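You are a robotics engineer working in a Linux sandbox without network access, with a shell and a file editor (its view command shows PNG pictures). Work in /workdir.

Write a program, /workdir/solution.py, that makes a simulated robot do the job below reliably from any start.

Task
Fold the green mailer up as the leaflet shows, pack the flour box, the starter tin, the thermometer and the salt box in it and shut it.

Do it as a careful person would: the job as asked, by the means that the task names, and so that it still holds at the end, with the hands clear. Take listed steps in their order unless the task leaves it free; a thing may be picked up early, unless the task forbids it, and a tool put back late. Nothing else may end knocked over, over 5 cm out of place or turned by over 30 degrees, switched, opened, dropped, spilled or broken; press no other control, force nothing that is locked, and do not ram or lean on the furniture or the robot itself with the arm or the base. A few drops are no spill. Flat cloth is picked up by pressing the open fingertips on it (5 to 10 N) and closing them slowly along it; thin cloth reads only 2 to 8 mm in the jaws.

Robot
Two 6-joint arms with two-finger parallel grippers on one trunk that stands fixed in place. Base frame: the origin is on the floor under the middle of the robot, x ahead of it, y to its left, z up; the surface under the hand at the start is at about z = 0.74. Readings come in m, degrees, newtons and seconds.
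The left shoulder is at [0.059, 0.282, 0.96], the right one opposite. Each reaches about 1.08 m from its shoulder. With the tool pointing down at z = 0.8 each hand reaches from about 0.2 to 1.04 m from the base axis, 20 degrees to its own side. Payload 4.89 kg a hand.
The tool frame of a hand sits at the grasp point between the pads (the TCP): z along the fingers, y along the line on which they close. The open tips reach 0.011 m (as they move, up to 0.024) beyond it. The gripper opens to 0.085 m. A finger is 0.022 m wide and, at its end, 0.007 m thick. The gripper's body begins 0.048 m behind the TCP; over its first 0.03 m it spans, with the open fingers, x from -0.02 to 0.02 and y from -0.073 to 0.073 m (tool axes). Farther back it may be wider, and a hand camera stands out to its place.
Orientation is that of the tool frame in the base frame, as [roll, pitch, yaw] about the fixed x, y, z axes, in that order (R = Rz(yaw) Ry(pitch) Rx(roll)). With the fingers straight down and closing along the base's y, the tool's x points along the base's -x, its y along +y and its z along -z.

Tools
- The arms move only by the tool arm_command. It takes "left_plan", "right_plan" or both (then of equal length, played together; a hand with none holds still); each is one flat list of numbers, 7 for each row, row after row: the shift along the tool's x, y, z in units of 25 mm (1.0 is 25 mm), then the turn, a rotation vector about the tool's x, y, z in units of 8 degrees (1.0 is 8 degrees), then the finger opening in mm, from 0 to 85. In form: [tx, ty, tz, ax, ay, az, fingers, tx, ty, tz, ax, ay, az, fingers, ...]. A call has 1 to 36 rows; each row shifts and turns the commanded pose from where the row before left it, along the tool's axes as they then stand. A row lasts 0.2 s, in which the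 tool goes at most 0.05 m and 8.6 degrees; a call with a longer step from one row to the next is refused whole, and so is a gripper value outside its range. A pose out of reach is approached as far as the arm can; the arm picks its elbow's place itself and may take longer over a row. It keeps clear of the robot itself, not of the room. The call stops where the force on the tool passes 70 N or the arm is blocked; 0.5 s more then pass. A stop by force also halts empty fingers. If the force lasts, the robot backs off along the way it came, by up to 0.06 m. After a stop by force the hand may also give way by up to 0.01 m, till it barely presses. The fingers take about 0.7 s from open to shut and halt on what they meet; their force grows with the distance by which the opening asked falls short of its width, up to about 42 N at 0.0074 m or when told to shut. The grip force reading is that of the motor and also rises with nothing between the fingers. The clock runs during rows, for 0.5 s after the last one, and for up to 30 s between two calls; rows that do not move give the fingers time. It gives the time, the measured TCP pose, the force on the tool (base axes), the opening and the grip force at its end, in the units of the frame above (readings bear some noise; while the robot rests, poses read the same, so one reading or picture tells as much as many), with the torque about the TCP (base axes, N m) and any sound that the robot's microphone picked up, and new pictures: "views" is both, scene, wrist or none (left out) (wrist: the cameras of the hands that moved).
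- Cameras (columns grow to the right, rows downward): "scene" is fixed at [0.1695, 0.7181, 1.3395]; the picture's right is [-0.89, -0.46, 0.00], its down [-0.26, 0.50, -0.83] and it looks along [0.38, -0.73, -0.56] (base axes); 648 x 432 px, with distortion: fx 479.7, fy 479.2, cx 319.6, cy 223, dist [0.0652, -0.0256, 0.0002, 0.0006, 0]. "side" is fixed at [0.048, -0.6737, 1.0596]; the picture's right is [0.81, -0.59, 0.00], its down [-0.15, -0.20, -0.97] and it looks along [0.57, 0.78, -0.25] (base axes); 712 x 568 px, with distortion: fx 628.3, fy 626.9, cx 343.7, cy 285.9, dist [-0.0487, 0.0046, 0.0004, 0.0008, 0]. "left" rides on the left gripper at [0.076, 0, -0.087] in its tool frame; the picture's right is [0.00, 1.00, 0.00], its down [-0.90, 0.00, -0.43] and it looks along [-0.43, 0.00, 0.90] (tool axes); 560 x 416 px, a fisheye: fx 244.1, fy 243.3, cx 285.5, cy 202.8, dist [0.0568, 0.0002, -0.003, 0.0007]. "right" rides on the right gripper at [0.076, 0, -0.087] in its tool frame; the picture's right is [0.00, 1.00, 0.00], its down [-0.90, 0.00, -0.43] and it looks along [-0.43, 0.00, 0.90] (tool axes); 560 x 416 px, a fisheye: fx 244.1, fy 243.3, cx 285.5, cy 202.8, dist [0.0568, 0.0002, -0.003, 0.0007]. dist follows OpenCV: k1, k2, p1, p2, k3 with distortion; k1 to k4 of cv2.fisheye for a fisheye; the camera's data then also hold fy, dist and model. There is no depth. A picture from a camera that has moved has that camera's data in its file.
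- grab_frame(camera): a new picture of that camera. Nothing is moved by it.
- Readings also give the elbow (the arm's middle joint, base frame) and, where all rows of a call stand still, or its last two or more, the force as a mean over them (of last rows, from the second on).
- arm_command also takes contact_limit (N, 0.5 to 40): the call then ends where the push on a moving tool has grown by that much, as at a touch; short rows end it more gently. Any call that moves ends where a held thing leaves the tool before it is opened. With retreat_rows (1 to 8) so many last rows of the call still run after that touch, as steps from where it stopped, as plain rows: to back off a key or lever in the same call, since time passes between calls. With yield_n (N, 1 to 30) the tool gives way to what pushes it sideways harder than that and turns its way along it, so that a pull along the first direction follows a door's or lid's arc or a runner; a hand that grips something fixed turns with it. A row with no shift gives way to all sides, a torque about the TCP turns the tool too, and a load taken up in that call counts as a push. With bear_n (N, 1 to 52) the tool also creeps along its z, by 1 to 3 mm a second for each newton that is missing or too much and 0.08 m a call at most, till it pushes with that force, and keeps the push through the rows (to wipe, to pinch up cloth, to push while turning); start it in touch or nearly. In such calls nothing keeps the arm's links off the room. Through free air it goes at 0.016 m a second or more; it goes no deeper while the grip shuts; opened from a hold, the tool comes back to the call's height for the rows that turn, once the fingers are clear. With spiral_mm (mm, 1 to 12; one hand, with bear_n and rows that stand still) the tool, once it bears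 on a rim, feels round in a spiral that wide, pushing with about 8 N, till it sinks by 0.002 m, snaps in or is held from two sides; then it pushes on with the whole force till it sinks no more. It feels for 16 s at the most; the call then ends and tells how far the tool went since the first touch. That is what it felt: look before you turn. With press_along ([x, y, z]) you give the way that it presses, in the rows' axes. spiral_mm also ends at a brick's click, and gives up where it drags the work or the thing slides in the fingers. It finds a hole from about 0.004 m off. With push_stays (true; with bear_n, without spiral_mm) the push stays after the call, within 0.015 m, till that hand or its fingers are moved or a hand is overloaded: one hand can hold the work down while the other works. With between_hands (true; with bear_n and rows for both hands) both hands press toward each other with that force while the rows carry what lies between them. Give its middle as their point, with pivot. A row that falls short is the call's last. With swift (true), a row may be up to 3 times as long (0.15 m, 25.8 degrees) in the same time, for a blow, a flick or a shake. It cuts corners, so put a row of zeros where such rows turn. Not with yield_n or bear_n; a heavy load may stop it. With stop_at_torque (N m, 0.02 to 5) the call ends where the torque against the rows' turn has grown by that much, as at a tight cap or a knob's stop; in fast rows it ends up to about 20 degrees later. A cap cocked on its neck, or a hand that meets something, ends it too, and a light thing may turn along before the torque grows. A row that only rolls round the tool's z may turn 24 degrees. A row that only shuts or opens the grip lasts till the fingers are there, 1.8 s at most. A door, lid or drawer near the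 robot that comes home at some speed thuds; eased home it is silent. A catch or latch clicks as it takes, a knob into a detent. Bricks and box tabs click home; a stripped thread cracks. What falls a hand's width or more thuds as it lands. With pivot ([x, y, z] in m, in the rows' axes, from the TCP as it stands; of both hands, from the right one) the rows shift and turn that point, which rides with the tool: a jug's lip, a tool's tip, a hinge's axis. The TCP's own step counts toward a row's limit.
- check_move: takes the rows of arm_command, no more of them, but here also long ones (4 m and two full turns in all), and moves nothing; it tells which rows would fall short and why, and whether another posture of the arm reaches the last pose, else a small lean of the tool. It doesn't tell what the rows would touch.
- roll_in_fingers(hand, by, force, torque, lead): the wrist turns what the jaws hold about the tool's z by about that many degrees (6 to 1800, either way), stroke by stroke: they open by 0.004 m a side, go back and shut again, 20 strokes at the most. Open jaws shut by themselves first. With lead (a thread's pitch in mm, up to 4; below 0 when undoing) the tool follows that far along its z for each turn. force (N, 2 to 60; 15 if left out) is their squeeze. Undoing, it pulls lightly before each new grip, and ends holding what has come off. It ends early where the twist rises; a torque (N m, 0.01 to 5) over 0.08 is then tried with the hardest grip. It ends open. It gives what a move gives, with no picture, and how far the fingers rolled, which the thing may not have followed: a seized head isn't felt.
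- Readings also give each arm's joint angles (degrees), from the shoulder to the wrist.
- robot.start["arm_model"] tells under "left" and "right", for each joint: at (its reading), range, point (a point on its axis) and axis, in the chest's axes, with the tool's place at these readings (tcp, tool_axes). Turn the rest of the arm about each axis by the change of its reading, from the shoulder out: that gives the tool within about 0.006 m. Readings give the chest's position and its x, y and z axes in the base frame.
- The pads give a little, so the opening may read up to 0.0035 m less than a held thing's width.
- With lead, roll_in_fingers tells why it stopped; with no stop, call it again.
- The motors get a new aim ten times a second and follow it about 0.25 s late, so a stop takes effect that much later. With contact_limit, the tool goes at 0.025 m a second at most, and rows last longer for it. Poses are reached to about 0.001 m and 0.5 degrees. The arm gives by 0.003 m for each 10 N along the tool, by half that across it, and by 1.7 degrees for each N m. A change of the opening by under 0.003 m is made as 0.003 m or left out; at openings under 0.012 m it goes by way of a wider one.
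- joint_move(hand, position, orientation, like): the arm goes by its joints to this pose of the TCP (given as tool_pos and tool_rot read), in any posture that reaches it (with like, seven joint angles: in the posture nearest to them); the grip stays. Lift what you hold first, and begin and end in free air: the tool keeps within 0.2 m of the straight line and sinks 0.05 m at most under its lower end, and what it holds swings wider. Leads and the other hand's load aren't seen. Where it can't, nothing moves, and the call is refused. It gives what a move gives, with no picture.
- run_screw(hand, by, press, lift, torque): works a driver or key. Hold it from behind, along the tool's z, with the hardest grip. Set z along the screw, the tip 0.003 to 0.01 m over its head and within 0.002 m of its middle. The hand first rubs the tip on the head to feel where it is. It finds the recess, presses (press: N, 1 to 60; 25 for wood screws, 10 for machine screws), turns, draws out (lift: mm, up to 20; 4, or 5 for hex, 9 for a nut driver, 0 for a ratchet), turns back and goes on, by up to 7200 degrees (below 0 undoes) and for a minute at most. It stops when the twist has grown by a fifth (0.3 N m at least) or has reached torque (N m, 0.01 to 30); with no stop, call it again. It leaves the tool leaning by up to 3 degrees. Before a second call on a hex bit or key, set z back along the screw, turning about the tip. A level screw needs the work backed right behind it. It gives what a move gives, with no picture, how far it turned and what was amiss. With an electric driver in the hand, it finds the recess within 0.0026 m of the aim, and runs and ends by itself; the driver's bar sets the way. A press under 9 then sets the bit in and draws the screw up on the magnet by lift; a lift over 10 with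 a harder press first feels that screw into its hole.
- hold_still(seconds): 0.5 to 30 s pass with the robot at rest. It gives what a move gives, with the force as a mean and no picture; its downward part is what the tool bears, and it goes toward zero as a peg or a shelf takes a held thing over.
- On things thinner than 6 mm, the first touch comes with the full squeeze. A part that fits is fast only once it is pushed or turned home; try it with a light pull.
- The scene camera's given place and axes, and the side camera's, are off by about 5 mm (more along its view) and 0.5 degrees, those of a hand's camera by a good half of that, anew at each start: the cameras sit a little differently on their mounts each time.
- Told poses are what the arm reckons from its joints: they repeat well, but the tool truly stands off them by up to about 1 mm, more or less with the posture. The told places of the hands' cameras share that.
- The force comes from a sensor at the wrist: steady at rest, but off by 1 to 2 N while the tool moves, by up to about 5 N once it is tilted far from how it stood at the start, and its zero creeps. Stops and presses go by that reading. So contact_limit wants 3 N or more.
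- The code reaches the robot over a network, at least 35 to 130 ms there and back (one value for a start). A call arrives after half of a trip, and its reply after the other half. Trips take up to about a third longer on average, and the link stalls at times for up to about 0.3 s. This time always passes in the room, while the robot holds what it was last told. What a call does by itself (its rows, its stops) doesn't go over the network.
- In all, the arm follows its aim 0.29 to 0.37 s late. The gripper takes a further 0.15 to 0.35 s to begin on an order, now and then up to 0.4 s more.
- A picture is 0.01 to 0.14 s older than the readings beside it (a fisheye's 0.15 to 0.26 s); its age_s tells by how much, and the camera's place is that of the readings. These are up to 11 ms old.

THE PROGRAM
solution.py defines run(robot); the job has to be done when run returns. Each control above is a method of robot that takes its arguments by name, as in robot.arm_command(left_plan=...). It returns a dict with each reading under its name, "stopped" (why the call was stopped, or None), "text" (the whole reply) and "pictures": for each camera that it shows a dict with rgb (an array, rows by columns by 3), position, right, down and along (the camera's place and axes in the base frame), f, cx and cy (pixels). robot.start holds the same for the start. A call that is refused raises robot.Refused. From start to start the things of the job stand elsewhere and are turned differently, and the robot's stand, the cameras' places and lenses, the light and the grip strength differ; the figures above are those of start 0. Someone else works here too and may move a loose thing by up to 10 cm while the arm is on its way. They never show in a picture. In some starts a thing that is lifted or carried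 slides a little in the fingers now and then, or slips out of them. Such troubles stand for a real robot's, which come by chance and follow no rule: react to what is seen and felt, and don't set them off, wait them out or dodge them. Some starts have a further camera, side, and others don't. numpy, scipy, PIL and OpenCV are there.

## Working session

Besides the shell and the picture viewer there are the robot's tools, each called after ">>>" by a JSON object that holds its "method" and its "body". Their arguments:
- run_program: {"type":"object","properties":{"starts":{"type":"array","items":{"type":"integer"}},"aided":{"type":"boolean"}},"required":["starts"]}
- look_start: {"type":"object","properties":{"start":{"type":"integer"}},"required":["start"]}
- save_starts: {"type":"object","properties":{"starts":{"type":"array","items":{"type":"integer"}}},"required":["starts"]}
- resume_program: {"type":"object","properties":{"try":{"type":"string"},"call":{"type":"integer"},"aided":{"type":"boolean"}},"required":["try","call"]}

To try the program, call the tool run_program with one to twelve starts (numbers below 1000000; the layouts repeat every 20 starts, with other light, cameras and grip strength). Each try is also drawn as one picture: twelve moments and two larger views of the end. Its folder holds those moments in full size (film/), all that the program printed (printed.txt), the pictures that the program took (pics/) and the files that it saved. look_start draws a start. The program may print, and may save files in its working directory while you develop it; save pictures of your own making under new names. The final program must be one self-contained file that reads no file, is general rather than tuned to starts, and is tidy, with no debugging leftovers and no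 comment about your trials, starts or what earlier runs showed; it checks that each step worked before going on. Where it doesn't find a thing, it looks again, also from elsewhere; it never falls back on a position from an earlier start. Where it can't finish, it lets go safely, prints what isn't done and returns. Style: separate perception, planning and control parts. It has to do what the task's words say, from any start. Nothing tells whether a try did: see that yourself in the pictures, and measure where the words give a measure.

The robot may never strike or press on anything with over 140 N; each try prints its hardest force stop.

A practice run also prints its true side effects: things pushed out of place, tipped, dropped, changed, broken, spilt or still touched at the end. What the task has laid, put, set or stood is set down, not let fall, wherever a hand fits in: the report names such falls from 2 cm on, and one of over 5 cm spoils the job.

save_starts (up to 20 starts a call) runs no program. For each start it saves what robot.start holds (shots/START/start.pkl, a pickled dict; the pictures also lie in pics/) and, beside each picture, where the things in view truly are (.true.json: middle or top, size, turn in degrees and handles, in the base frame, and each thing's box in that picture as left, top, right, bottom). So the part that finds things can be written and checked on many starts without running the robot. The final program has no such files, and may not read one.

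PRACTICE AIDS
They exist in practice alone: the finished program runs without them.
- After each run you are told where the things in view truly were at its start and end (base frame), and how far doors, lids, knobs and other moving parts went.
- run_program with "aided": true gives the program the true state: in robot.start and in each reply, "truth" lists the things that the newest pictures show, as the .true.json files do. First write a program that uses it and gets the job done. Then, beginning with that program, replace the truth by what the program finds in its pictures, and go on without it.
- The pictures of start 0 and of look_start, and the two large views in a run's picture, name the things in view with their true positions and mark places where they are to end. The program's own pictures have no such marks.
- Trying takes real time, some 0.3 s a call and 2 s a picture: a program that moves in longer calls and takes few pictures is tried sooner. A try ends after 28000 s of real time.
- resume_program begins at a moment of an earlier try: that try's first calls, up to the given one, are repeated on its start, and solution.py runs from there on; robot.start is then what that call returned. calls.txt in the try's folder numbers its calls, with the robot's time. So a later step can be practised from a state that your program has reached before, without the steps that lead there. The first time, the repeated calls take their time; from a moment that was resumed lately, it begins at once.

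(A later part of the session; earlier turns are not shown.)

>>> {"method": "run_program", "body": {"starts": [14,15,17,19,24,29], "aided": true}}

```text
start 14: the program ran to its end; ended at 781 s after 386 calls; force stops 0; side effects: none; picture: runs/052_start14/film.png
truly, at the start (base frame, m): green mailer middle [0.577, 0.071, 0.741], turned -100.0 degrees; flour box middle [0.543, 0.403, 0.748], turned -5.0 degrees; green mailer inside top [0.581, 0.071, 0.743], turned -100.0 degrees; starter tin middle [0.758, 0.244, 0.749], turned -105.0 degrees; thermometer middle [0.555, -0.292, 0.748], turned -66.0 degrees; salt box middle [0.713, -0.162, 0.748], turned -177.0 degrees; green mailer left inner wall middle [0.61, 0.255, 0.741], turned to 0.0 degrees (shut 90.0, open 0.0); green mailer left wall top middle [0.604, 0.224, 0.741], turned to 0.0 degrees (shut 90.0, open 0.0); green mailer left outer wall middle [0.599, 0.192, 0.741], turned to -0.0 degrees (shut 90.0, open 0.0); green mailer left front ear middle [0.517, 0.197, 0.741], turned to -0.0 degrees (shut 90.0, open 0.0); green mailer left back ear middle [0.678, 0.169, 0.741], turned to 0.0 degrees (shut 90.0, open 0.0); post cap middle [0.517, 0.504, 0.746], turned -90.0 degrees; green mailer right inner wall middle [0.545, -0.112, 0.741], turned to 0.0 degrees (shut 90.0, open 0.0); green mailer right wall top middle [0.55, -0.081, 0.741], turned to 0.0 degrees (shut 90.0, open 0.0); green mailer left lid wing middle [0.758, 0.144, 0.741], turned to 0.0 degrees (shut 90.0, open 0.0); green mailer right back ear middle [0.638, -0.055, 0.741], turned to 0.0 degrees (shut 90.0, open 0.0)
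truly, at the end (base frame, m): green mailer middle [0.58, 0.012, 0.741], turned -89.0 degrees; flour box middle [0.579, 0.044, 0.751], turned 0.0 degrees; green mailer inside top [0.584, 0.012, 0.743], turned -89.0 degrees; starter tin middle [0.581, 0.048, 0.769], turned -105.0 degrees; thermometer middle [0.582, -0.02, 0.751], turned -89.0 degrees; salt box middle [0.58, -0.021, 0.768], turned -179.0 degrees; green mailer right wall top middle [0.581, -0.078, 0.799], turned to 91.2 degrees (shut 90.0, open 0.0); green mailer left wall top middle [0.578, 0.102, 0.799], turned to 92.5 degrees (shut 90.0, open 0.0); green mailer right outer wall middle [0.581, -0.082, 0.771], turned to 89.5 degrees (shut 90.0, open 0.0); green mailer left outer wall middle [0.578, 0.105, 0.771], turned to 89.5 degrees (shut 90.0, open 0.0); green mailer right back ear middle [0.611, -0.078, 0.769], turned to 89.5 degrees (shut 90.0, open 0.0); green mailer left back ear middle [0.608, 0.102, 0.769], turned to 89.5 degrees (shut 90.0, open 0.0); green mailer right lid wing middle [0.582, -0.066, 0.777], turned to 101.1 degrees (shut 90.0, open 0.0); green mailer left lid wing middle [0.58, 0.089, 0.777], turned to 102.0 degrees (shut 90.0, open 0.0); green mailer right inner wall middle [0.581, -0.075, 0.771], turned to 88.1 degrees (shut 90.0, open 0.0); green mailer left inner wall middle [0.578, 0.098, 0.771], turned to 86.8 degrees (shut 90.0, open 0.0)
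truly, parts that move: green mailer left inner wall turns from 90 (shut) to 0 (open) degrees: 0 at the start, 0 to 109.9 on the way, 86.8 at the end; green mailer left wall top turns from 90 (shut) to 0 (open) degrees: 0 at the start, -0.9 to 99.2 on the way, 92.5 at the end; green mailer left outer wall turns from 90 (shut) to 0 (open) degrees: -0 at the start, -0 to 90.3 on the way, 89.5 at the end; green mailer left front ear turns from 90 (shut) to 0 (open) degrees: -0 at the start, -65.2 to 148 on the way, 89.5 at the end; green mailer left back ear turns from 90 (shut) to 0 (open) degrees: 0 at the start, -73.8 to 154.5 on the way, 89.5 at the end; green mailer right inner wall turns from 90 (shut) to 0 (open) degrees: 0 at the start, 0 to 110.5 on the way, 88.1 at the end; green mailer right wall top turns from 90 (shut) to 0 (open) degrees: 0 at the start, 0 to 98.1 on the way, 91.2 at the end; green mailer left lid wing turns from 90 (shut) to 0 (open) degrees: 0 at the start, 0 to 170 on the way, 102 at the end
The mailer is folded, packed and shut.

start 15: the program ran to its end; ended at 818 s after 375 calls; force stops 0; side effects: none; picture: runs/052_start15/film.png
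truly, at the start (base frame, m): green mailer middle [0.578, 0.039, 0.741], turned -119.0 degrees; flour box middle [0.715, 0.319, 0.748], turned -179.0 degrees; green mailer inside top [0.582, 0.037, 0.743], turned -119.0 degrees; starter tin middle [0.466, 0.387, 0.749], turned -177.0 degrees; thermometer middle [0.464, -0.288, 0.748], turned 98.0 degrees; salt box middle [0.623, -0.24, 0.748], turned 56.0 degrees; green mailer left inner wall middle [0.669, 0.202, 0.741], turned to 0.0 degrees (shut 90.0, open 0.0); green mailer left wall top middle [0.653, 0.174, 0.741], turned to 0.0 degrees (shut 90.0, open 0.0); green mailer left front ear middle [0.562, 0.178, 0.741], turned to -0.0 degrees (shut 90.0, open 0.0); green mailer left outer wall middle [0.638, 0.146, 0.741], turned to -0.0 degrees (shut 90.0, open 0.0); green mailer right inner wall middle [0.488, -0.125, 0.741], turned to 0.0 degrees (shut 90.0, open 0.0); green mailer right wall top middle [0.504, -0.097, 0.741], turned to 0.0 degrees (shut 90.0, open 0.0); green mailer right back ear middle [0.595, -0.1, 0.741], turned to 0.0 degrees (shut 90.0, open 0.0); green mailer right outer wall middle [0.519, -0.069, 0.741], turned to -0.0 degrees (shut 90.0, open 0.0); green mailer right lid wing middle [0.673, -0.131, 0.741], turned to 0.0 degrees (shut 90.0, open 0.0); green mailer right front ear middle [0.452, -0.022, 0.741], turned to -0.0 degrees (shut 90.0, open 0.0)
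truly, at the end (base frame, m): green mailer middle [0.599, -0.001, 0.741], turned -89.0 degrees; flour box middle [0.6, 0.031, 0.751], turned -178.0 degrees; green mailer inside top [0.603, -0.001, 0.743], turned -89.0 degrees; starter tin middle [0.599, 0.035, 0.769], turned -175.0 degrees; thermometer middle [0.6, -0.033, 0.751], turned 91.0 degrees; salt box middle [0.601, -0.034, 0.768], turned 1.0 degrees; green mailer left wall top middle [0.597, 0.089, 0.799], turned to 92.6 degrees (shut 90.0, open 0.0); green mailer right wall top middle [0.6, -0.091, 0.8], turned to 89.4 degrees (shut 90.0, open 0.0); green mailer left outer wall middle [0.597, 0.093, 0.771], turned to 89.5 degrees (shut 90.0, open 0.0); green mailer right outer wall middle [0.6, -0.094, 0.771], turned to 89.5 degrees (shut 90.0, open 0.0); green mailer left back ear middle [0.627, 0.09, 0.769], turned to 89.5 degrees (shut 90.0, open 0.0); green mailer left lid wing middle [0.598, 0.077, 0.777], turned to 102.8 degrees (shut 90.0, open 0.0); green mailer right back ear middle [0.631, -0.09, 0.769], turned to 89.5 degrees (shut 90.0, open 0.0); green mailer left inner wall middle [0.597, 0.086, 0.771], turned to 86.7 degrees (shut 90.0, open 0.0); green mailer right lid wing middle [0.601, -0.079, 0.777], turned to 101.0 degrees (shut 90.0, open 0.0); green mailer right inner wall middle [0.6, -0.087, 0.771], turned to 89.9 degrees (shut 90.0, open 0.0)
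truly, parts that move: green mailer left inner wall turns from 90 (shut) to 0 (open) degrees: 0 at the start, 0 to 102.3 on the way, 86.7 at the end; green mailer left wall top turns from 90 (shut) to 0 (open) degrees: 0 at the start, -1 to 99.2 on the way, 92.6 at the end; green mailer left front ear turns from 90 (shut) to 0 (open) degrees: -0 at the start, -68.1 to 147.1 on the way, 89.5 at the end; green mailer left outer wall turns from 90 (shut) to 0 (open) degrees: -0 at the start, -0.1 to 90.3 on the way, 89.5 at the end; green mailer right inner wall turns from 90 (shut) to 0 (open) degrees: 0 at the start, 0 to 110.9 on the way, 89.9 at the end; green mailer right wall top turns from 90 (shut) to 0 (open) degrees: 0 at the start, 0 to 98.3 on the way, 89.4 at the end; green mailer right back ear turns from 90 (shut) to 0 (open) degrees: 0 at the start, -74 to 147.5 on the way, 89.5 at the end; green mailer right outer wall turns from 90 (shut) to 0 (open) degrees: -0 at the start, -0 to 90 on the way, 89.5 at the end
The mailer is folded, packed and shut.

start 17: the program ran to its end; ended at 247 s after 134 calls; force stops 0; side effects: none; picture: runs/052_start17/film.png
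truly, at the start (base frame, m): green mailer middle [0.584, -0.083, 0.741], turned -56.0 degrees; flour box middle [0.76, 0.234, 0.748], turned 91.0 degrees; green mailer inside top [0.588, -0.081, 0.743], turned -56.0 degrees; starter tin middle [0.545, 0.413, 0.749], turned -149.0 degrees; thermometer middle [0.519, -0.391, 0.748], turned 59.0 degrees; salt box middle [0.799, -0.161, 0.748], turned -126.0 degrees; warmer lid middle [0.737, 0.48, 0.755], turned -90.0 degrees; post cap middle [0.467, 0.454, 0.746], turned -90.0 degrees; green mailer left lid wing middle [0.663, 0.094, 0.741], turned to 0.0 degrees (shut 90.0, open 0.0); top frame middle [0.592, 0.535, 0.744], turned -90.0 degrees; letter o block middle [0.622, -0.465, 0.753], turned -170.0 degrees; post cap middle [0.467, 0.506, 0.746], turned -90.0 degrees; green mailer left back ear middle [0.588, 0.056, 0.741], turned to 0.0 degrees (shut 90.0, open 0.0); letter h block middle [0.552, -0.475, 0.753], turned -87.0 degrees; green mailer right inner wall middle [0.689, -0.238, 0.741], turned to 0.0 degrees (shut 90.0, open 0.0); rye starter jar middle [0.737, 0.59, 0.778], turned -90.0 degrees
truly, at the end (base frame, m): green mailer middle [0.587, -0.086, 0.742], turned -55.0 degrees; flour box middle [0.76, 0.234, 0.748], turned 91.0 degrees; green mailer inside top [0.59, -0.083, 0.743], turned -55.0 degrees; starter tin middle [0.545, 0.413, 0.749], turned -149.0 degrees; thermometer middle [0.519, -0.391, 0.748], turned 59.0 degrees; salt box middle [0.799, -0.161, 0.748], turned -126.0 degrees; green mailer left lid wing middle [0.559, 0.021, 0.851], turned to 0.3 degrees (shut 90.0, open 0.0); green mailer right lid wing middle [0.678, -0.148, 0.851], turned to 0.1 degrees (shut 90.0,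 open 0.0); green mailer tuck flap middle [0.609, -0.07, 0.928], turned to 1.3 degrees (shut 90.0, open 0.0); green mailer left back ear middle [0.578, 0.04, 0.771], turned to -40.9 degrees (shut 90.0, open 0.0); green mailer left inner wall middle [0.479, 0.067, 0.742], turned to -0.0 degrees (shut 90.0, open 0.0); green mailer right front ear middle [0.59, -0.222, 0.758], turned to 0.0 degrees (shut 90.0, open 0.0); green mailer lid middle [0.619, -0.063, 0.851], turned to 1.1 degrees (shut 90.0, open 0.0); green mailer right inner wall middle [0.695, -0.238, 0.741], turned to 0.2 degrees (shut 90.0, open 0.0); green mailer left wall top middle [0.498, 0.041, 0.742], turned to -0.0 degrees (shut 90.0, open 0.0); green mailer right wall top middle [0.676, -0.212, 0.742], turned to -0.3 degrees (shut 90.0, open 0.0)
truly, parts that move: green mailer left lid wing turns from 90 (shut) to 0 (open) degrees: 0 at the start, 0 to 0.3 on the way, 0.3 at the end; green mailer left back ear turns from 90 (shut) to 0 (open) degrees: 0 at the start, -73.6 to 0.2 on the way, -40.9 at the end; green mailer right inner wall turns from 90 (shut) to 0 (open) degrees: 0 at the start, 0 to 0.9 on the way, 0.2 at the end; green mailer left inner wall turns from 90 (shut) to 0 (open) degrees: 0 at the start, 0 to 0 on the way, -0 at the end; green mailer left wall top turns from 90 (shut) to 0 (open) degrees: 0 at the start, 0 to 0 on the way, -0 at the end; green mailer right wall top turns from 90 (shut) to 0 (open) degrees: 0 at the start, -0.7 to 0 on the way, -0.3 at the end; green mailer left outer wall turns from 90 (shut) to 0 (open) degrees: -0 at the start, -0 to 1.9 on the way, 0.7 at the end; green mailer right front ear turns from 90 (shut) to 0 (open) degrees: -0 at the start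, -0 to -0 on the way, 0 at the end
FAILED [86] raise_wall: a pose is out of reach
FAILED [99] raise_wall: a pose is out of reach
FAILED [112] raise_wall: a pose is out of reach
FAILED [125] raise_wall: a pose is out of reach
Stopped: could not fold the front (a pose is out of reach). Not done: fold it up, pack it, shut it.

start 19: the program ran to its end; ended at 810 s after 375 calls; force stops 0; side effects: none; picture: runs/052_start19/film.png
truly, at the start (base frame, m): green mailer middle [0.503, 0.104, 0.741], turned -102.0 degrees; flour box middle [0.435, 0.333, 0.748], turned 108.0 degrees; green mailer inside top [0.507, 0.103, 0.743], turned -102.0 degrees; starter tin middle [0.75, 0.279, 0.749], turned 108.0 degrees; thermometer middle [0.598, -0.178, 0.748], turned 80.0 degrees; salt box middle [0.52, -0.199, 0.748], turned -40.0 degrees; green mailer left inner wall middle [0.542, 0.287, 0.741], turned to 0.0 degrees (shut 90.0, open 0.0); green mailer left wall top middle [0.535, 0.256, 0.741], turned to 0.0 degrees (shut 90.0, open 0.0); warmer lid middle [0.687, 0.53, 0.755], turned -90.0 degrees; green mailer left outer wall middle [0.529, 0.224, 0.741], turned to -0.0 degrees (shut 90.0, open 0.0); post cap middle [0.417, 0.504, 0.746], turned -90.0 degrees; top frame middle [0.542, 0.585, 0.744], turned -90.0 degrees; green mailer left back ear middle [0.607, 0.199, 0.741], turned to 0.0 degrees (shut 90.0, open 0.0); green mailer left front ear middle [0.447, 0.232, 0.741], turned to -0.0 degrees (shut 90.0, open 0.0); post cap middle [0.417, 0.556, 0.746], turned -90.0 degrees; green mailer right back ear middle [0.56, -0.024, 0.741], turned to 0.0 degrees (shut 90.0, open 0.0)
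truly, at the end (base frame, m): green mailer middle [0.602, 0.043, 0.741], turned -91.0 degrees; flour box middle [0.603, 0.077, 0.751], turned 178.0 degrees; green mailer inside top [0.606, 0.043, 0.743], turned -91.0 degrees; starter tin middle [0.602, 0.081, 0.769], turned 107.0 degrees; thermometer middle [0.604, 0.013, 0.751], turned 89.0 degrees; salt box middle [0.602, 0.011, 0.768], turned -1.0 degrees; green mailer right wall top middle [0.6, -0.047, 0.799], turned to 92.1 degrees (shut 90.0, open 0.0); green mailer left wall top middle [0.604, 0.134, 0.799], turned to 91.8 degrees (shut 90.0, open 0.0); green mailer right outer wall middle [0.6, -0.05, 0.771], turned to 89.5 degrees (shut 90.0, open 0.0); green mailer right back ear middle [0.63, -0.047, 0.769], turned to 89.5 degrees (shut 90.0, open 0.0); green mailer left outer wall middle [0.604, 0.137, 0.771], turned to 89.5 degrees (shut 90.0, open 0.0); green mailer right lid wing middle [0.601, -0.034, 0.777], turned to 101.6 degrees (shut 90.0, open 0.0); green mailer left back ear middle [0.634, 0.133, 0.769], turned to 89.5 degrees (shut 90.0, open 0.0); green mailer right inner wall middle [0.6, -0.043, 0.771], turned to 87.2 degrees (shut 90.0, open 0.0); green mailer left lid wing middle [0.605, 0.122, 0.777], turned to 100.3 degrees (shut 90.0, open 0.0); green mailer left inner wall middle [0.604, 0.13, 0.771], turned to 87.5 degrees (shut 90.0, open 0.0)
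truly, parts that move: green mailer left inner wall turns from 90 (shut) to 0 (open) degrees: 0 at the start, 0 to 109 on the way, 87.5 at the end; green mailer left wall top turns from 90 (shut) to 0 (open) degrees: 0 at the start, -0.9 to 98.6 on the way, 91.8 at the end; green mailer left outer wall turns from 90 (shut) to 0 (open) degrees: -0 at the start, -0 to 90.4 on the way, 89.5 at the end; green mailer left back ear turns from 90 (shut) to 0 (open) degrees: 0 at the start, -75.2 to 151.9 on the way, 89.5 at the end; green mailer left front ear turns from 90 (shut) to 0 (open) degrees: -0 at the start, -71.7 to 147.1 on the way, 89.5 at the end; green mailer right back ear turns from 90 (shut) to 0 (open) degrees: 0 at the start, -75.2 to 149.5 on the way, 89.5 at the end; green mailer right inner wall turns from 90 (shut) to 0 (open) degrees: 0 at the start, 0 to 110.4 on the way, 87.2 at the end; green mailer right wall top turns from 90 (shut) to 0 (open) degrees: 0 at the start, 0 to 98.3 on the way, 92.1 at the end
The mailer is folded, packed and shut.

start 24: the program ran to its end; ended at 798 s after 375 calls; force stops 0; side effects: none; picture: runs/052_start24/film.png
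truly, at the start (base frame, m): green mailer middle [0.588, 0.01, 0.741], turned -72.0 degrees; flour box middle [0.642, 0.309, 0.748], turned -124.0 degrees; green mailer inside top [0.592, 0.012, 0.743], turned -72.0 degrees; starter tin middle [0.536, 0.394, 0.749], turned -150.0 degrees; thermometer middle [0.762, -0.197, 0.748], turned -154.0 degrees; salt box middle [0.623, -0.252, 0.748], turned -169.0 degrees; green mailer left inner wall middle [0.531, 0.188, 0.741], turned to 0.0 degrees (shut 90.0, open 0.0); green mailer left wall top middle [0.541, 0.158, 0.741], turned to 0.0 degrees (shut 90.0, open 0.0); green mailer right front ear middle [0.545, -0.123, 0.741], turned to -0.0 degrees (shut 90.0, open 0.0); green mailer left outer wall middle [0.55, 0.127, 0.741], turned to -0.0 degrees (shut 90.0, open 0.0); green mailer right wall top middle [0.636, -0.137, 0.741], turned to 0.0 degrees (shut 90.0, open 0.0); green mailer right outer wall middle [0.626, -0.106, 0.741], turned to -0.0 degrees (shut 90.0, open 0.0); green mailer right inner wall middle [0.646, -0.167, 0.741], turned to 0.0 degrees (shut 90.0, open 0.0); green mailer left front ear middle [0.476, 0.093, 0.741], turned to -0.0 degrees (shut 90.0, open 0.0); green mailer left back ear middle [0.631, 0.144, 0.741], turned to 0.0 degrees (shut 90.0, open 0.0); green mailer front wall middle [0.509, -0.015, 0.741], turned to 0.0 degrees (shut 90.0, open 0.0)
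truly, at the end (base frame, m): green mailer middle [0.596, 0.03, 0.741], turned -89.0 degrees; flour box middle [0.594, 0.066, 0.751], turned -180.0 degrees; green mailer inside top [0.6, 0.03, 0.743], turned -89.0 degrees; starter tin middle [0.596, 0.069, 0.769], turned -152.0 degrees; thermometer middle [0.596, 0.0, 0.751], turned -179.0 degrees; salt box middle [0.595, -0.001, 0.768], turned -179.0 degrees; green mailer left wall top middle [0.595, 0.121, 0.799], turned to 91.8 degrees (shut 90.0, open 0.0); green mailer right wall top middle [0.597, -0.06, 0.799], turned to 92.3 degrees (shut 90.0, open 0.0); green mailer left outer wall middle [0.595, 0.124, 0.771], turned to 89.5 degrees (shut 90.0, open 0.0); green mailer right outer wall middle [0.597, -0.063, 0.771], turned to 89.5 degrees (shut 90.0, open 0.0); green mailer left back ear middle [0.625, 0.121, 0.769], turned to 89.5 degrees (shut 90.0, open 0.0); green mailer right back ear middle [0.627, -0.059, 0.769], turned to 89.5 degrees (shut 90.0, open 0.0); green mailer left lid wing middle [0.597, 0.108, 0.777], turned to 102.6 degrees (shut 90.0, open 0.0); green mailer right lid wing middle [0.598, -0.047, 0.777], turned to 101.4 degrees (shut 90.0, open 0.0); green mailer left inner wall middle [0.595, 0.117, 0.771], turned to 87.5 degrees (shut 90.0, open 0.0); green mailer right inner wall middle [0.597, -0.056, 0.771], turned to 87.0 degrees (shut 90.0, open 0.0)
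truly, parts that move: green mailer left inner wall turns from 90 (shut) to 0 (open) degrees: 0 at the start, 0 to 110.5 on the way, 87.5 at the end; green mailer left wall top turns from 90 (shut) to 0 (open) degrees: 0 at the start, 0 to 99.2 on the way, 91.8 at the end; green mailer right front ear turns from 90 (shut) to 0 (open) degrees: -0 at the start, -69.6 to 148.3 on the way, 89.5 at the end; green mailer left outer wall turns from 90 (shut) to 0 (open) degrees: -0 at the start, -0 to 90.3 on the way, 89.5 at the end; green mailer right wall top turns from 90 (shut) to 0 (open) degrees: 0 at the start, -0.9 to 99 on the way, 92.3 at the end; green mailer right outer wall turns from 90 (shut) to 0 (open) degrees: -0 at the start, -0 to 90.4 on the way, 89.5 at the end; green mailer right inner wall turns from 90 (shut) to 0 (open) degrees: 0 at the start, 0 to 109.7 on the way, 87 at the end; green mailer left front ear turns from 90 (shut) to 0 (open) degrees: -0 at the start, -69.6 to 148.8 on the way, 89.5 at the end
The mailer is folded, packed and shut.

start 29: the program ran to its end; ended at 784 s after 378 calls; force stops 0; side effects: none; picture: runs/052_start29/film.png
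truly, at the start (base frame, m): green mailer middle [0.635, 0.044, 0.741], turned -107.0 degrees; flour box middle [0.861, 0.242, 0.748], turned -133.0 degrees; green mailer inside top [0.639, 0.043, 0.743], turned -107.0 degrees; starter tin middle [0.601, 0.293, 0.749], turned -132.0 degrees; thermometer middle [0.574, -0.353, 0.748], turned -30.0 degrees; salt box middle [0.753, -0.315, 0.748], turned -24.0 degrees; green mailer left inner wall middle [0.69, 0.222, 0.741], turned to 0.0 degrees (shut 90.0, open 0.0); green mailer left wall top middle [0.681, 0.192, 0.741], turned to 0.0 degrees (shut 90.0, open 0.0); green mailer left outer wall middle [0.671, 0.161, 0.741], turned to -0.0 degrees (shut 90.0, open 0.0); green mailer left front ear middle [0.59, 0.177, 0.741], turned to -0.0 degrees (shut 90.0, open 0.0); green mailer left back ear middle [0.746, 0.128, 0.741], turned to 0.0 degrees (shut 90.0, open 0.0); post cap middle [0.567, 0.454, 0.746], turned -90.0 degrees; warmer lid middle [0.837, 0.48, 0.755], turned -90.0 degrees; top frame middle [0.692, 0.535, 0.744], turned -90.0 degrees; green mailer left lid wing middle [0.823, 0.094, 0.741], turned to 0.0 degrees (shut 90.0, open 0.0); green mailer right inner wall middle [0.579, -0.134, 0.741], turned to 0.0 degrees (shut 90.0, open 0.0)
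truly, at the end (base frame, m): green mailer middle [0.6, -0.017, 0.741], turned -91.0 degrees; flour box middle [0.6, 0.015, 0.751], turned 179.0 degrees; green mailer inside top [0.604, -0.017, 0.743], turned -91.0 degrees; starter tin middle [0.598, 0.02, 0.769], turned -134.0 degrees; thermometer middle [0.602, -0.049, 0.751], turned -1.0 degrees; salt box middle [0.601, -0.049, 0.768], turned -1.0 degrees; green mailer right wall top middle [0.598, -0.107, 0.799], turned to 92.4 degrees (shut 90.0, open 0.0); green mailer left wall top middle [0.601, 0.073, 0.8], turned to 88.6 degrees (shut 90.0, open 0.0); green mailer right outer wall middle [0.598, -0.11, 0.771], turned to 89.5 degrees (shut 90.0, open 0.0); green mailer left outer wall middle [0.601, 0.077, 0.771], turned to 89.5 degrees (shut 90.0, open 0.0); green mailer right back ear middle [0.628, -0.108, 0.769], turned to 89.5 degrees (shut 90.0, open 0.0); green mailer right lid wing middle [0.6, -0.094, 0.777], turned to 102.0 degrees (shut 90.0, open 0.0); green mailer left back ear middle [0.631, 0.073, 0.769], turned to 89.5 degrees (shut 90.0, open 0.0); green mailer left lid wing middle [0.602, 0.061, 0.777], turned to 100.6 degrees (shut 90.0, open 0.0); green mailer right inner wall middle [0.598, -0.103, 0.771], turned to 86.9 degrees (shut 90.0, open 0.0); green mailer left inner wall middle [0.601, 0.07, 0.771], turned to 90.7 degrees (shut 90.0, open 0.0)
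truly, parts that move: green mailer left inner wall turns from 90 (shut) to 0 (open) degrees: 0 at the start, 0 to 109.4 on the way, 90.7 at the end; green mailer left wall top turns from 90 (shut) to 0 (open) degrees: 0 at the start, -0.8 to 98.2 on the way, 88.6 at the end; green mailer left outer wall turns from 90 (shut) to 0 (open) degrees: -0 at the start, -0 to 90 on the way, 89.5 at the end; green mailer left front ear turns from 90 (shut) to 0 (open) degrees: -0 at the start, -67.1 to 148.6 on the way, 89.5 at the end; green mailer left back ear turns from 90 (shut) to 0 (open) degrees: 0 at the start, -74.2 to 150.4 on the way, 89.5 at the end; green mailer left lid wing turns from 90 (shut) to 0 (open) degrees: 0 at the start, 0 to 168.3 on the way, 100.6 at the end; green mailer right inner wall turns from 90 (shut) to 0 (open) degrees: 0 at the start, 0 to 110.2 on the way, 86.9 at the end; green mailer right wall top turns from 90 (shut) to 0 (open) degrees: 0 at the start, 0 to 95.3 on the way, 92.4 at the end
The mailer is folded, packed and shut.
```

```bash
cd /workdir && ./sm 052 | cut -c1-220; ./lg 052_start17 76 92 | sed 's/  */ /g' | cut -c1-260; grep "^LOOK" runs/052*/log.txt | grep " T=" | sed 's/ [lr]\(fe\|be\|o\|t\|i\|w\)=[0-9/-]*//g; s/runs.052_//; s/log.txt:LOOK//' | cut -c1-130
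```

```text
start14 OK qmin 0.77 err [-1.0, -1.1, 0.5] clicks 4 B38/38 B99 F95/95 B93/92 rt90/92 lt90/93 rw103/101 lw104/102 T57/56 L72/73 L90/92
start15 OK qmin 0.62 err [1.0, -1.5, 0.5] clicks 4 B41/40 B99 F98/95 B93/92 rt90/90 lt90/93 rw104/101 lw104/103 T57/55 L70/72 L90/92
start17 NOT DONE qmin 0.55 err [0.3, -2.0, 0.6] clicks 0 B38/38 B99 F36/36 F36/36 F36/36 F36/36
  FAILED [86] raise_wall: a pose is out of reach
  again [93] raise_wall front after:  F=36/36 B=99 lbe=-38/-41 rbe=-38/-41
  FAILED [99] raise_wall: a pose is out of reach
  again [106] raise_wall front after:  F=36/36 B=99 lbe=-38/-41 rbe=-38/-41
  FAILED [112] raise_wall: a pose is out of reach
  again [119] raise_wall front after:  F=36/36 B=98 lbe=-38/-41 rbe=-38/-41
  FAILED [125] raise_wall: a pose is out of reach
  Stopped: could not fold the front (a pose is out of reach). Not done: fold it up, pack it, shut it.
start19 OK qmin 0.58 err [-1.8, 1.1, -0.5] clicks 4 B38/38 B99 F95/96 B93/92 rt90/93 lt90/92 rw104/102 lw103/100 T55/54 L69/71 L90/92
start24 OK qmin 0.69 err [1.6, 2.1, 0.9] clicks 4 B39/39 B99 F98/96 B93/92 lt90/92 rt90/93 lw110/103 rw106/102 T58/56 L71/74 L90/92
start29 OK qmin 0.58 err [-1.5, 2.0, -0.6] clicks 4 B39/38 B99 F94/95 B93/92 rt90/93 lt90/89 rw105/102 lw107/101 T56/54 L71/73 L90/92
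[76] l [113.3 167.2 131.2] F[-0.2 0.4 -0.1] g0.0 r [ 1.7 -234.2 120.7] F[-0.1 1.3 -0.3] g76.0
[77] l [ 28.8 216.6 250.5] F[-0.4 -0.4 -0.6] g20.1 r [ -60. -214.9 250.1] F[0.1 0.3 0.6] g20.4
LOOK [80] t159 q [0.86] at 586.4 -86.4 35.7 err [ 0.3 -2. ] 0.6 | F=36 B=99 lbe=-38/-41 rbe=-38/-41
DO [80] raise_wall front
[81] r [ 0.2 -182.9 51.2] F[-0.2 1.4 0.5] g76.8
[82] r [ 0.2 -182.5 26.3] F[0.4 1.2 0.5] g76.8
[83] r [ 1.4 -182.2 18.6] F[-2.7 8.4 33.5] g80.8
[86] ['left hand out of reach, approached as far as the arm can: row 7 (row 7: the arm would meet the other arm; short by 0.017 m and 3.0 degrees)']
[86] l [-103.5 28.1 201.7] F[-0.7 1.1 0. ] g0.0
FAILED [86] raise_wall: a pose is out of reach
[87] r [ 0.4 -183.1 20.3] F[1. 1.4 6.5] g76.8
[88] stopped in row 3 (right hand): the held thing left the tool; the comma
[88] r [ -0. -222. 87.2] F[-0.3 1.1 0.1] g76.3
[89] l [-103.7 28.1 201.8] F[-1. 1.1 0.5] g0.0 r [ 1.9 -234.2 120.8] F[ 0. 0.9 -0.1] g76.3
[90] l [ 30.2 215. 251.1] F[-0.9 -0.4 0.5] g20.1 r [ -59.9 -215.4 249.9] F[0.1 0. 0.5] g20.1
start14/ [360] t724 q [0.91] at 578.1 11.2 0.8 err [-0.7 -0.8] -0.2 | F=91/91 B=90/90 L=48/49 T=57/56
start14/ [375] t756 q [0.82] at 579.1 11.1 0.9 err [-0.2 -0.9] -0.0 | F=92/90 B=90 L=72/73 T=102/100
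start14/ [386] t781 q [0.93] at 579.3 11.1 0.9 err [-0.5 -0.9] -0.0 | F=90/90 B=90/90 L=90/92 T=90/88
start15/ [349] t757 q [0.92] at 593.8 -0.5 2.3 err [-0.3 -1.5] 0.4 | F=92/91 B=90/90 L=48/49 T=57/55
start15/ [364] t793 q [0.8] at 598.9 -2.3 1.5 err [ 0.1 -1.5] 0.5 | F=91/90 B=90 L=70/72 T=102/101
start15/ [375] t818 q [0.93] at 598.8 -2.1 1.4 err [ 0.  -1.3] 0.4 | F=90/90 B=90/90 L=90/92 T=90/88
start19/ [349] t750 q [0.92] at 600.0 44.1 -1.7 err [-1.   0.4] 0.1 | F=94/91 B=90/90 L=49/50 T=55/54
start19/ [364] t785 q [0.85] at 601.2 43.8 -1.5 err [-0.6  0.4] -0.2 | F=90/90 B=90 L=69/71 T=102/101
start19/ [375] t810 q [0.96] at 601.0 44.0 -1.7 err [-1.1  0.6] -0.4 | F=90/90 B=90/90 L=90/92 T=90/88
start24/ [349] t738 q [0.82] at 596.2 29.7 1.0 err [ 0.4 -0.3] -0.0 | F=92/91 B=90/89 L=48/50 T=58/56
start24/ [364] t774 q [0.75] at 597.4 30.1 0.7 err [ 1.4 -0.6] -0.0 | F=93/90 B=90 L=71/74 T=103/100
start24/ [375] t798 q [0.8] at 597.6 30.4 0.9 err [ 1.6 -0. ] 0.1 | F=90/90 B=90/90 L=90/92 T=90/88
start29/ [352] t728 q [0.79] at 598.1 -15.4 -1.4 err [-0.9  1.6] -0.3 | F=92/91 B=90/90 L=48/50 T=56/54
start29/ [367] t760 q [0.73] at 599.3 -15.6 -1.4 err [-0.1  1.4] -0.4 | F=92/90 B=90 L=71/73 T=103/100
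start29/ [378] t784 q [0.78] at 600.0 -15.0 -1.5 err [0.1 2. ] -0.5 | F=90/90 B=90/90 L=90/92 T=90/88
```

```bash
cd /workdir && wc -l src/*.py && cat src/plan.py
```

```text
  577 src/control.py
  196 src/geo.py
  331 src/plan.py
  313 src/see.py
 1417 total


# ---------------------------------------------------------------- planning (all poses in the mailer's frame)

# A fold: the poses that bend the crease, the seconds for which it is held so that it sets, and the way out.
Stroke = namedtuple('Stroke', 'push dwell leave')
STIFFNESS = 2.3
EDGE_GIVE = 4.8
PACKING_LEAN = -14


def pause(pose):
    return [pose] * 3


def in_rows(starts, paths, step):
    """Cuts the hands' paths into equally many rows, none longer than `step` or 8 degrees."""
    rows, now = {side: [] for side in paths}, dict(starts)
    for i in range(max(map(len, paths.values()))):
        goals = {side: path[min(i, len(path) - 1)] for side, path in paths.items()}
        count = int(max(max(separation(now[side], goal) / (step, 8)) for side, goal in goals.items()) + 0.999) or 1
        for side, (q, Q, gap) in goals.items():
            p, R, _ = now[side]
            rows[side] += [(p + (q - p) * share, R @ turn(*(rotation_vector(R.T @ Q) * share)), gap)
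                           for share in np.arange(1, count + 1) / count]
        now.update(goals)
    return rows


def look_pose(side, yaw):
    """Beside and above the mailer; further forward for the hand that the mailer's turn takes away from the robot."""
    return V(30 if side * yaw > -15 else -60, side * 215, 250), attitude(0, 15), 20


def overhead_pose(side):
    """The camera turned inward and looking straight down."""
    return V(20, side * 130, 200), attitude(90 * side, 0, 25 * side), 85


def beside(side, pose):
    """A place in front of the mailer or on the hand's own side, clear of it however it is folded, turned as for this pose."""
    (x, y, z), R, gap = pose
    if x > -90 and side * y < 235:
        x, y = np.clip(x, -40, 100), side * 235
    return V(x, y, max(z, 190)), R, gap


def clearance(pose, mailer):
    """How near a hand in this pose comes to the mailer's edges."""
    edges = (mailer.carry(BORDER[0], np.c_[BORDER[1], np.zeros(len(BORDER[1]))]) - mailer.origin) @ mailer.axes
    return cKDTree(edges).query(hand_points(pose))[0].min()


def handier_place(mailer, things):
    """The (x, y, yaw) in the base frame, in easy reach of both arms, to which the mailer can slide past these things."""
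    now = V(*(mailer.place[key] for key in ('x', 'y', 'yaw')))
    footprint, with_lid = cKDTree(BORDER[1][BORDER[1][:, 0] < 113]), cKDTree(BORDER[1])

    def room(outline, x, y, yaw):
        return min((outline.query((thing[:2] - (x, y)) @ turn(0, 0, yaw)[:2, :2])[0] for thing in things), default=99)

    def cost(place):
        least = min(room(with_lid, *place), *(room(footprint, *step) for step in np.linspace(now, place, 4)[1:]))
        return np.sum(np.abs((place - (600, 0, 0)) / (60, 70, 13)) ** 3) + (max(0, 48 - least) / 6) ** 2

    places = [V(now[0] + x, now[1] + y, now[2] * share)
              for x in range(-45, 106, 15) for y in range(-80, 81, 20) for share in np.linspace(0, 1, 7)]
    best = min(places, key=cost)
    return best if cost(best) < cost(now) - 1.2 else None


def base_hold():
    return tip_at(V(12, 0, CARD), attitude(0, 22), 85, x=-11)


def back_hold(side):
    return tip_at(V(90, 30 * side, CARD), attitude(-90 * side, 25, 10 * side), 0, x=11, y=7 * side)


def flap_hold(side):
    return tip_at(V(0, side * 185, CARD), attitude(-90 * side, 0, 30 * side), 76, x=11)


def rim_hold(side):
    return tip_at(V(-17, side * 95.5, 60.2), attitude(-90 * side, 0, 20 * side), 43, x=-3.5)


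def wall_grip(side, gap, roll=0):
    """The jaws round the front wall, with the mailer rolled about its bottom edge on that hand's side."""
    p, R, _ = tip_at(V(-54.3, 35 * side, 34), attitude(-90 * side, 0, 32 * side), 0)
    rolled, edge = turn(-side * roll, 0, 0), V(0, 94 * side, 0)
    return edge + rolled @ (p - edge), rolled @ R, gap


def high_grip(side, gap):
    """The jaws round the top of the front wall, clear of the packed things and of a folded wing."""
    return opened(tip_at(V(-54.3, 26 * side, 44), attitude(-90 * side, 0, 12 * side), 0), gap)


def at_front_edge(side, near, far, lean=0):
    """Both fingertips facing the front wall's free edge, each at (distance inside that edge, height over the table)."""
    dx, dz = np.subtract(near, far)
    spread = V(dx, side * np.sqrt(57 ** 2 - dx ** 2 - dz ** 2), dz)
    R = turn(*np.degrees(np.cross((0, side, 0), spread / 57))) @ attitude(0, -lean)
    return tip_at(V(far[0] - 112.5, -side * 28.5, far[1]) + spread / 2, R, 50, x=-11)


def edge_push(side, depth):
    return at_front_edge(side, (depth, -0.3), (depth - 5, 1))


def scoop_path(side, depth):
    """One finger drags the flat front wall's edge up, the other gets in lower and lifts the wall to 75 degrees."""
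    def under(angle):
        x, _, z = on_panel('front', {'front': angle}, (-112.5, 0, 0))
        lean, trailing = np.interp(z, [8, 28], [0, 30]), np.interp(z, [18, 32], [1, 0])
        slope = max(angle, 90 - lean)
        tip = (V(x + 112.5 + depth - EDGE_GIVE, z) + np.interp(z, [25, 60], [6.5, 12]) * V(cos(slope), -sin(slope))
               + np.interp(angle + lean, [50, 90], [EDGE_GIVE, 0]) * V(cos(angle), -sin(angle)))
        return at_front_edge(side, tip + trailing * V(-5, 7.5), tip, lean)

    handover = [at_front_edge(side, (depth + near, 9), (depth + far, 1.5)) for near, far in ((0.5, -5), (-2, 0.35), (-4.5, 0.35))]
    lift = [under(angle) for angle in (*np.linspace(8, 43, 14)[1:], *range(47, 76, 4))]
    back = under(45)
    return handover, lift, [under(65), under(55), back, shifted(back, -15, 0, 10), shifted(back, -25, 40 * side, 90)]


def off_table(pose):
    return backed(pose, max(0, 3 - hand_points(pose)[:, 2].min()) / -pose[1][2, 2])


def base_stroke(side, front):
    """Stands the base up by its creased front wall, which creases the back wall while that is held down."""
    def push(a, bend=5):
        spot = np.interp(a, [0, 30], [-100, -68]), -20 * side
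        return off_table(behind('front', {'base': a, 'front': front + bend}, spot, attitude(0, -35, 10 * side)))

    start = shifted(push(0, -8), -10)
    return Stroke([shifted(start, z=100), *pause(shifted(start, z=20)), *pause(start), *(push(a) for a in range(0, 93, 4))], 3,
                  [*(push(a) for a in range(84, 29, -6)), shifted(push(30), -30, 40 * side, 40)])


def base_down(side):
    """Tips the blank from its back wall on to its base again, drawing it a little away from the leaflet."""
    path = [tip_at(on_panel('base', {'base': a}, (5, 30 * side, CARD + 1)) - (np.interp(a, [25, 50], [10, 0]), 0, 0),
                   back_hold(side)[1], 0) for a in range(72, -1, -6)]
    return [shifted(path[0], 25, 0, 15), *path, *pause(path[-1]), shifted(path[-1], z=60)]


def back_stroke(side, angle):
    """Pushes the lid up and over from behind, slides down it to the back wall and folds that far over."""
    def push(a, distance):
        R = attitude(-90 * side, np.interp(a, [70, 110, 125, 150], [0, 20, 15, 5]), side * np.interp(a, [70, 115], [50, 12]))
        bend = np.interp(distance, [58, 200], [0, 9]) * np.clip((a - angle) / 40, 0, 1)
        panels = 'back' if distance < 58 else ['lid', 'tuck', f'{HAND[side]} wing']
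        spot = 54.3 + distance, side * np.interp(a, [80, 115], [56, 0])
        return behind(panels, {'back': a, 'lid': bend}, spot, R, extra=1.5 * (distance < 100))

    start, end = push(angle - 12, 198), push(124, 48)[0]
    way_in = [shifted(start, -60, 130 * side, 100), *pause(shifted(start, 0, 80 * side))]
    over = [push(a, 198) for a in np.arange(angle - 12, 116, 6)]
    slide = [push(np.interp(distance, [48, 198], [128, 116]), distance) for distance in range(183, 47, -15)]
    way_out = [(end + V(x, y * side, z), attitude(-90 * side, lean_x, lean_y * side), 0)
               for x, y, z, lean_x, lean_y in ((45, 0, 15, 25, 40), (75, 70, 30, 25, 45), (75, 160, 60, 0, 30))]
    return Stroke([*way_in, *over, *slide, *(push(a, 48) for a in range(132, 169, 3))], 12,
                  [*(push(a, 48) for a in range(164, 123, -8)), *way_out])


def front_stroke(side, angle):
    def push(a):
        R = attitude(0, np.interp(a, [20, 90, 150], [-35, -25, -15]), 10 * side)
        return off_table(behind('front', {'front': a}, (-100.3, -20 * side), R, extra=1.5 * (a > 100)))

    start = shifted(push(angle - 8), -10)
    over = [push(a) for a in (*np.arange(angle - 8, 130, 6), *range(132, 169, 3))]
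    return Stroke([shifted(start, z=100), *pause(shifted(start, z=20)), *pause(start), *over], 14,
                  [*(push(a) for a in range(162, 69, -10)), shifted(push(72), -20, 20 * side, 90)])


def ear_stroke(side, wall):
    """Sweeps the ear of the front or back wall from its outside round to the inside of the mailer."""
    name, way = f'{HAND[side]} {wall} ear', 1 if wall == 'back' else -1

    def push(a):
        angles = {'front': 90, 'back': np.interp(a, [30, 130], [92, 80]), name: a}
        lean_x = np.interp(a, [-40, 0, 100], [10, 0, -12] if wall == 'back' else [-20, -10, 0])
        R = attitude(0, lean_x, side * (48 if wall == 'back' else 25))
        return behind(name, angles, (way * 80, side * np.interp(a, [30, 100], [128, 124])), R)

    start = push(-65)
    way_in = [shifted(start, 15 * way, 90 * side, 110), shifted(start, 15 * way, 70 * side, 15), shifted(start, 15 * way)]
    return Stroke([*way_in, *(push(a) for a in range(-65, 156, 10))], 2,
                  [*(push(a) for a in range(143, 70, -12)), backed(shifted(push(71), 0, 5 * side), 100)])


def upright_stroke(side, angle):
    """Nudges a back wall that leans outward upright again, by way of the lid."""
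    def push(a):
        return behind(['lid', f'{HAND[side]} wing'], {'back': a}, (150, 95 * side), attitude(0, 10, 45 * side))

    start = push(angle - 12)
    return Stroke([shifted(start, 0, 120 * side, 40), shifted(start, 0, 80 * side), start,
                   *(push(a) for a in np.linspace(angle - 6, 98, 9))], 1, [*pause(start), shifted(start, 0, 110 * side, 10)])


def under_side_flap(side):
    pose = tip_at(V(-8, 192 * side, 31), attitude(0, -8, 60 * side), 0)
    return [shifted(pose, 0, 40 * side, 100), shifted(pose, 0, 60 * side), pose]


def astride_side_wall(side, gap, height, lean=0):
    """The tip of one finger just outside the side wall at this height, and the other finger over or inside the wall."""
    tip = V(-8, side * np.interp(gap, [10, 18], [95.5, 96.5]), height)
    return tip_at(tip, attitude(0, -8, side * lean), gap, y=side * gap / 2)


def side_wall_path(side):
    """Raises the flat side flap and rolls its inner panel over the ears."""
    tag = HAND[side]

    def push(a, b, c, distance, lean, gap):
        angles = {f'{tag} outer': a, f'{tag} top': b, f'{tag} inner': c}
        return behind(f'{tag} inner', angles, (-8, side * (158.7 + distance)), attitude(0, -8, side * lean), gap, -side)

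    rise = [push(a, 7, 7, 40, np.interp(a, [35, 85], [60, 0]), np.interp(a, [60, 85], [0, 42])) for a in range(20, 91, 5)]
    roll = [push(91, b, 12, np.interp(b, [20, 78], [42, 36]), 0, 42) for b in range(14, 79, 8)]
    return rise + pause(rise[-1]) + roll + [astride_side_wall(side, 42, 58)]


def top_strip_stroke(side, outer):
    """Raises a side wall that has sprung open, and presses the narrow strip at its top flat."""
    name = f'{HAND[side]} outer'

    def over(y, z, lean):
        return tip_at(V(-8, side * y, z), attitude(0, -8, side * lean), 0)

    rise = [behind(name, {name: a}, (-8, side * 143), attitude(0, -8, side * np.interp(a, [35, 85], [60, 35])), 0, -side)
            for a in np.arange(90, max(outer - 15, 19), -5)[::-1]]
    press = [over(*spot) for spot in (*[(101, 64, 35)] * 3, (97, 65, 33), (92, 65, 30), (89, 62, 15), (87, 57, 5), (87, 53, 0))]
    return Stroke([*pause(backed(rise[0], 60)), *rise, *press], 2, [over(88, 64, 0), over(105, 68, 20), over(165, 60, 35)])


def sprung_wall_path(side):
    """Stands a side wall that has sprung open up again with one finger, while the other goes over it."""
    end = astride_side_wall(side, 42, 46, 35)
    return [*pause(shifted(end, y=85 * side)), shifted(end, y=40 * side), *pause(end), astride_side_wall(side, 42, 40, 20)]


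def squeeze_path(side):
    """Swings the inner panel against the ears, rising meanwhile so that its tabs can ride over the base."""
    path = [astride_side_wall(side, gap, height) for gap, height in
            ((36, 17), (31, 15), (27, 16.5), (23, 19.5), (19, 22.5), (15, 25.5), (11, 28)) for _ in range(2)]
    return path + pause(opened(path[-1], 0)) * 2


def on_side_wall(side, x):
    return tip_at(V(x, 90 * side, 60), attitude(0, -14), 0, x=11)


def wing_stroke(side):
    name = f'{HAND[side]} wing'

    def push(a):
        angles = {**BUILT, 'lid': 9 * cos(a) * np.clip(a / 15, 0, 1), name: a}
        return behind(name, angles, (164.5, side * 121.5), attitude(0, np.interp(a, [0, 100], [0, -12]), 48 * side))

    start = push(-15)
    way_in = [shifted(start, 10, 90 * side, 70), shifted(start, 10, 50 * side), start]
    return Stroke([*way_in, *(push(a) for a in range(-10, 171, 10))], 18,
                  [*(push(a) for a in range(163, 66, -12)), backed(shifted(push(67), 0, 5 * side), 80)])


def pick_pose(item, centre, yaw, lean):
    """The open jaws across the item, their tips a little above the table."""
    return opened(tip_at(V(*centre[:2], 6), turn(0, 0, yaw) @ attitude(0, lean), item.width), item.width + 22)


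def finger_room(item, centre, yaw):
    """The places, level with the item's top, through which the open fingers come down."""
    grid = [(x, side * (item.width / 2 + y), 0) for side in HAND for x in range(-15, 16, 5) for y in range(12, 33, 4)]
    return V(*centre[:2], item.height) + np.array(grid) @ turn(0, 0, yaw).T


def place_pose(item):
    R = turn(item.side * item.tilt, 0, 0) @ attitude(0, PACKING_LEAN)
    tips = V(0, item.side * item.offset, CARD + item.level + 6 + item.width / 2 * sin(item.tilt))
    return opened(tip_at(tips, R, item.width), item.width - 5)


def carry_path(side, pick, place):
    """From the table round the standing lid to the side of the mailer, low over the other things."""
    (x, y, _), R, gap = pick
    y = side * max(side * y, 260)
    return [shifted(pick, z=38), (V(x, y, 66), R, gap), (V(-10, y, 66), place[1], gap), by_wall(side, place, 66)]


def by_wall(side, place, height):
    return V(-10, side * 200, height), *place[1:]


def lid_down(side, lid, tuck):
    """Brings the lid down by its tuck flap, goes over the flap's edge and draws that up and in, which creases the flap."""
    def on_flap(a):
        angles = {**BUILT, 'lid': a, 'tuck': max(tuck, np.clip(a / 5, 0, 3))}
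        spot = 217.5 + np.interp(a, [64, 86], [30, 46]), 8 * side
        return behind('tuck', angles, spot, attitude(0, np.interp(a, [10, 50], [15, 0])), 30)

    def at_edge(x, z, lean):
        return backed(tip_at(V(x, 8 * side, z), attitude(0, lean), 30, x=-11), -14)

    down = [on_flap(a) for a in np.arange(86, lid - 16, -6)[::-1]]
    draw = [at_edge(*spot) for spot in ((-88, 32, 0), (-84, 44, 0), (-77, 57, 0), (-67, 70, -3), (-56, 80, -6), (-40, 84, -14))]
    way_in = [shifted(down[0], 15, 150 * side, 10), shifted(down[0], 15, 0, 10)]
    way_out = [shifted(draw[-1], x, 0, z) for x, z in ((-25, 5), (-50, 30), (-50, 75))]
    return way_in + down, pause(draw[0]) + draw[1:] + pause(draw[-1]) + way_out


def tuck_path(side, lid, tuck):
    """Curls the creased tuck flap under with a fingertip and drags it down inside the front wall."""
    def on_flap(a, b, give):
        spot = on_panel('tuck', {**BUILT, 'lid': a, 'tuck': b}, (217.5 + 28, 8 * side, give))
        return tip_at(spot, attitude(0, np.interp(a + b, [120, 160, 180], [-35, -25, -18])), 30, x=-11)

    curl = [on_flap(lid + 2, b, np.interp(b, [tuck, 113], [0, 5])) for b in np.linspace(tuck, 113, 8)]
    drag = [on_flap(a, np.interp(a, [62, 71], [113, 108]), 5) for a in np.linspace(lid + 2, 71, 7)]
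    return [shifted(curl[0], -10, 0, 45), shifted(curl[0], -5, 0, 20), *curl, *pause(curl[-1]), *drag, *pause(drag[-1]),
            shifted(drag[-1], -14), shifted(drag[-1], -20, 0, 55)]


def on_lid(side):
    return tip_at(V(-36, 8 * side, 61.2), attitude(0, -10), 30, x=11)
```

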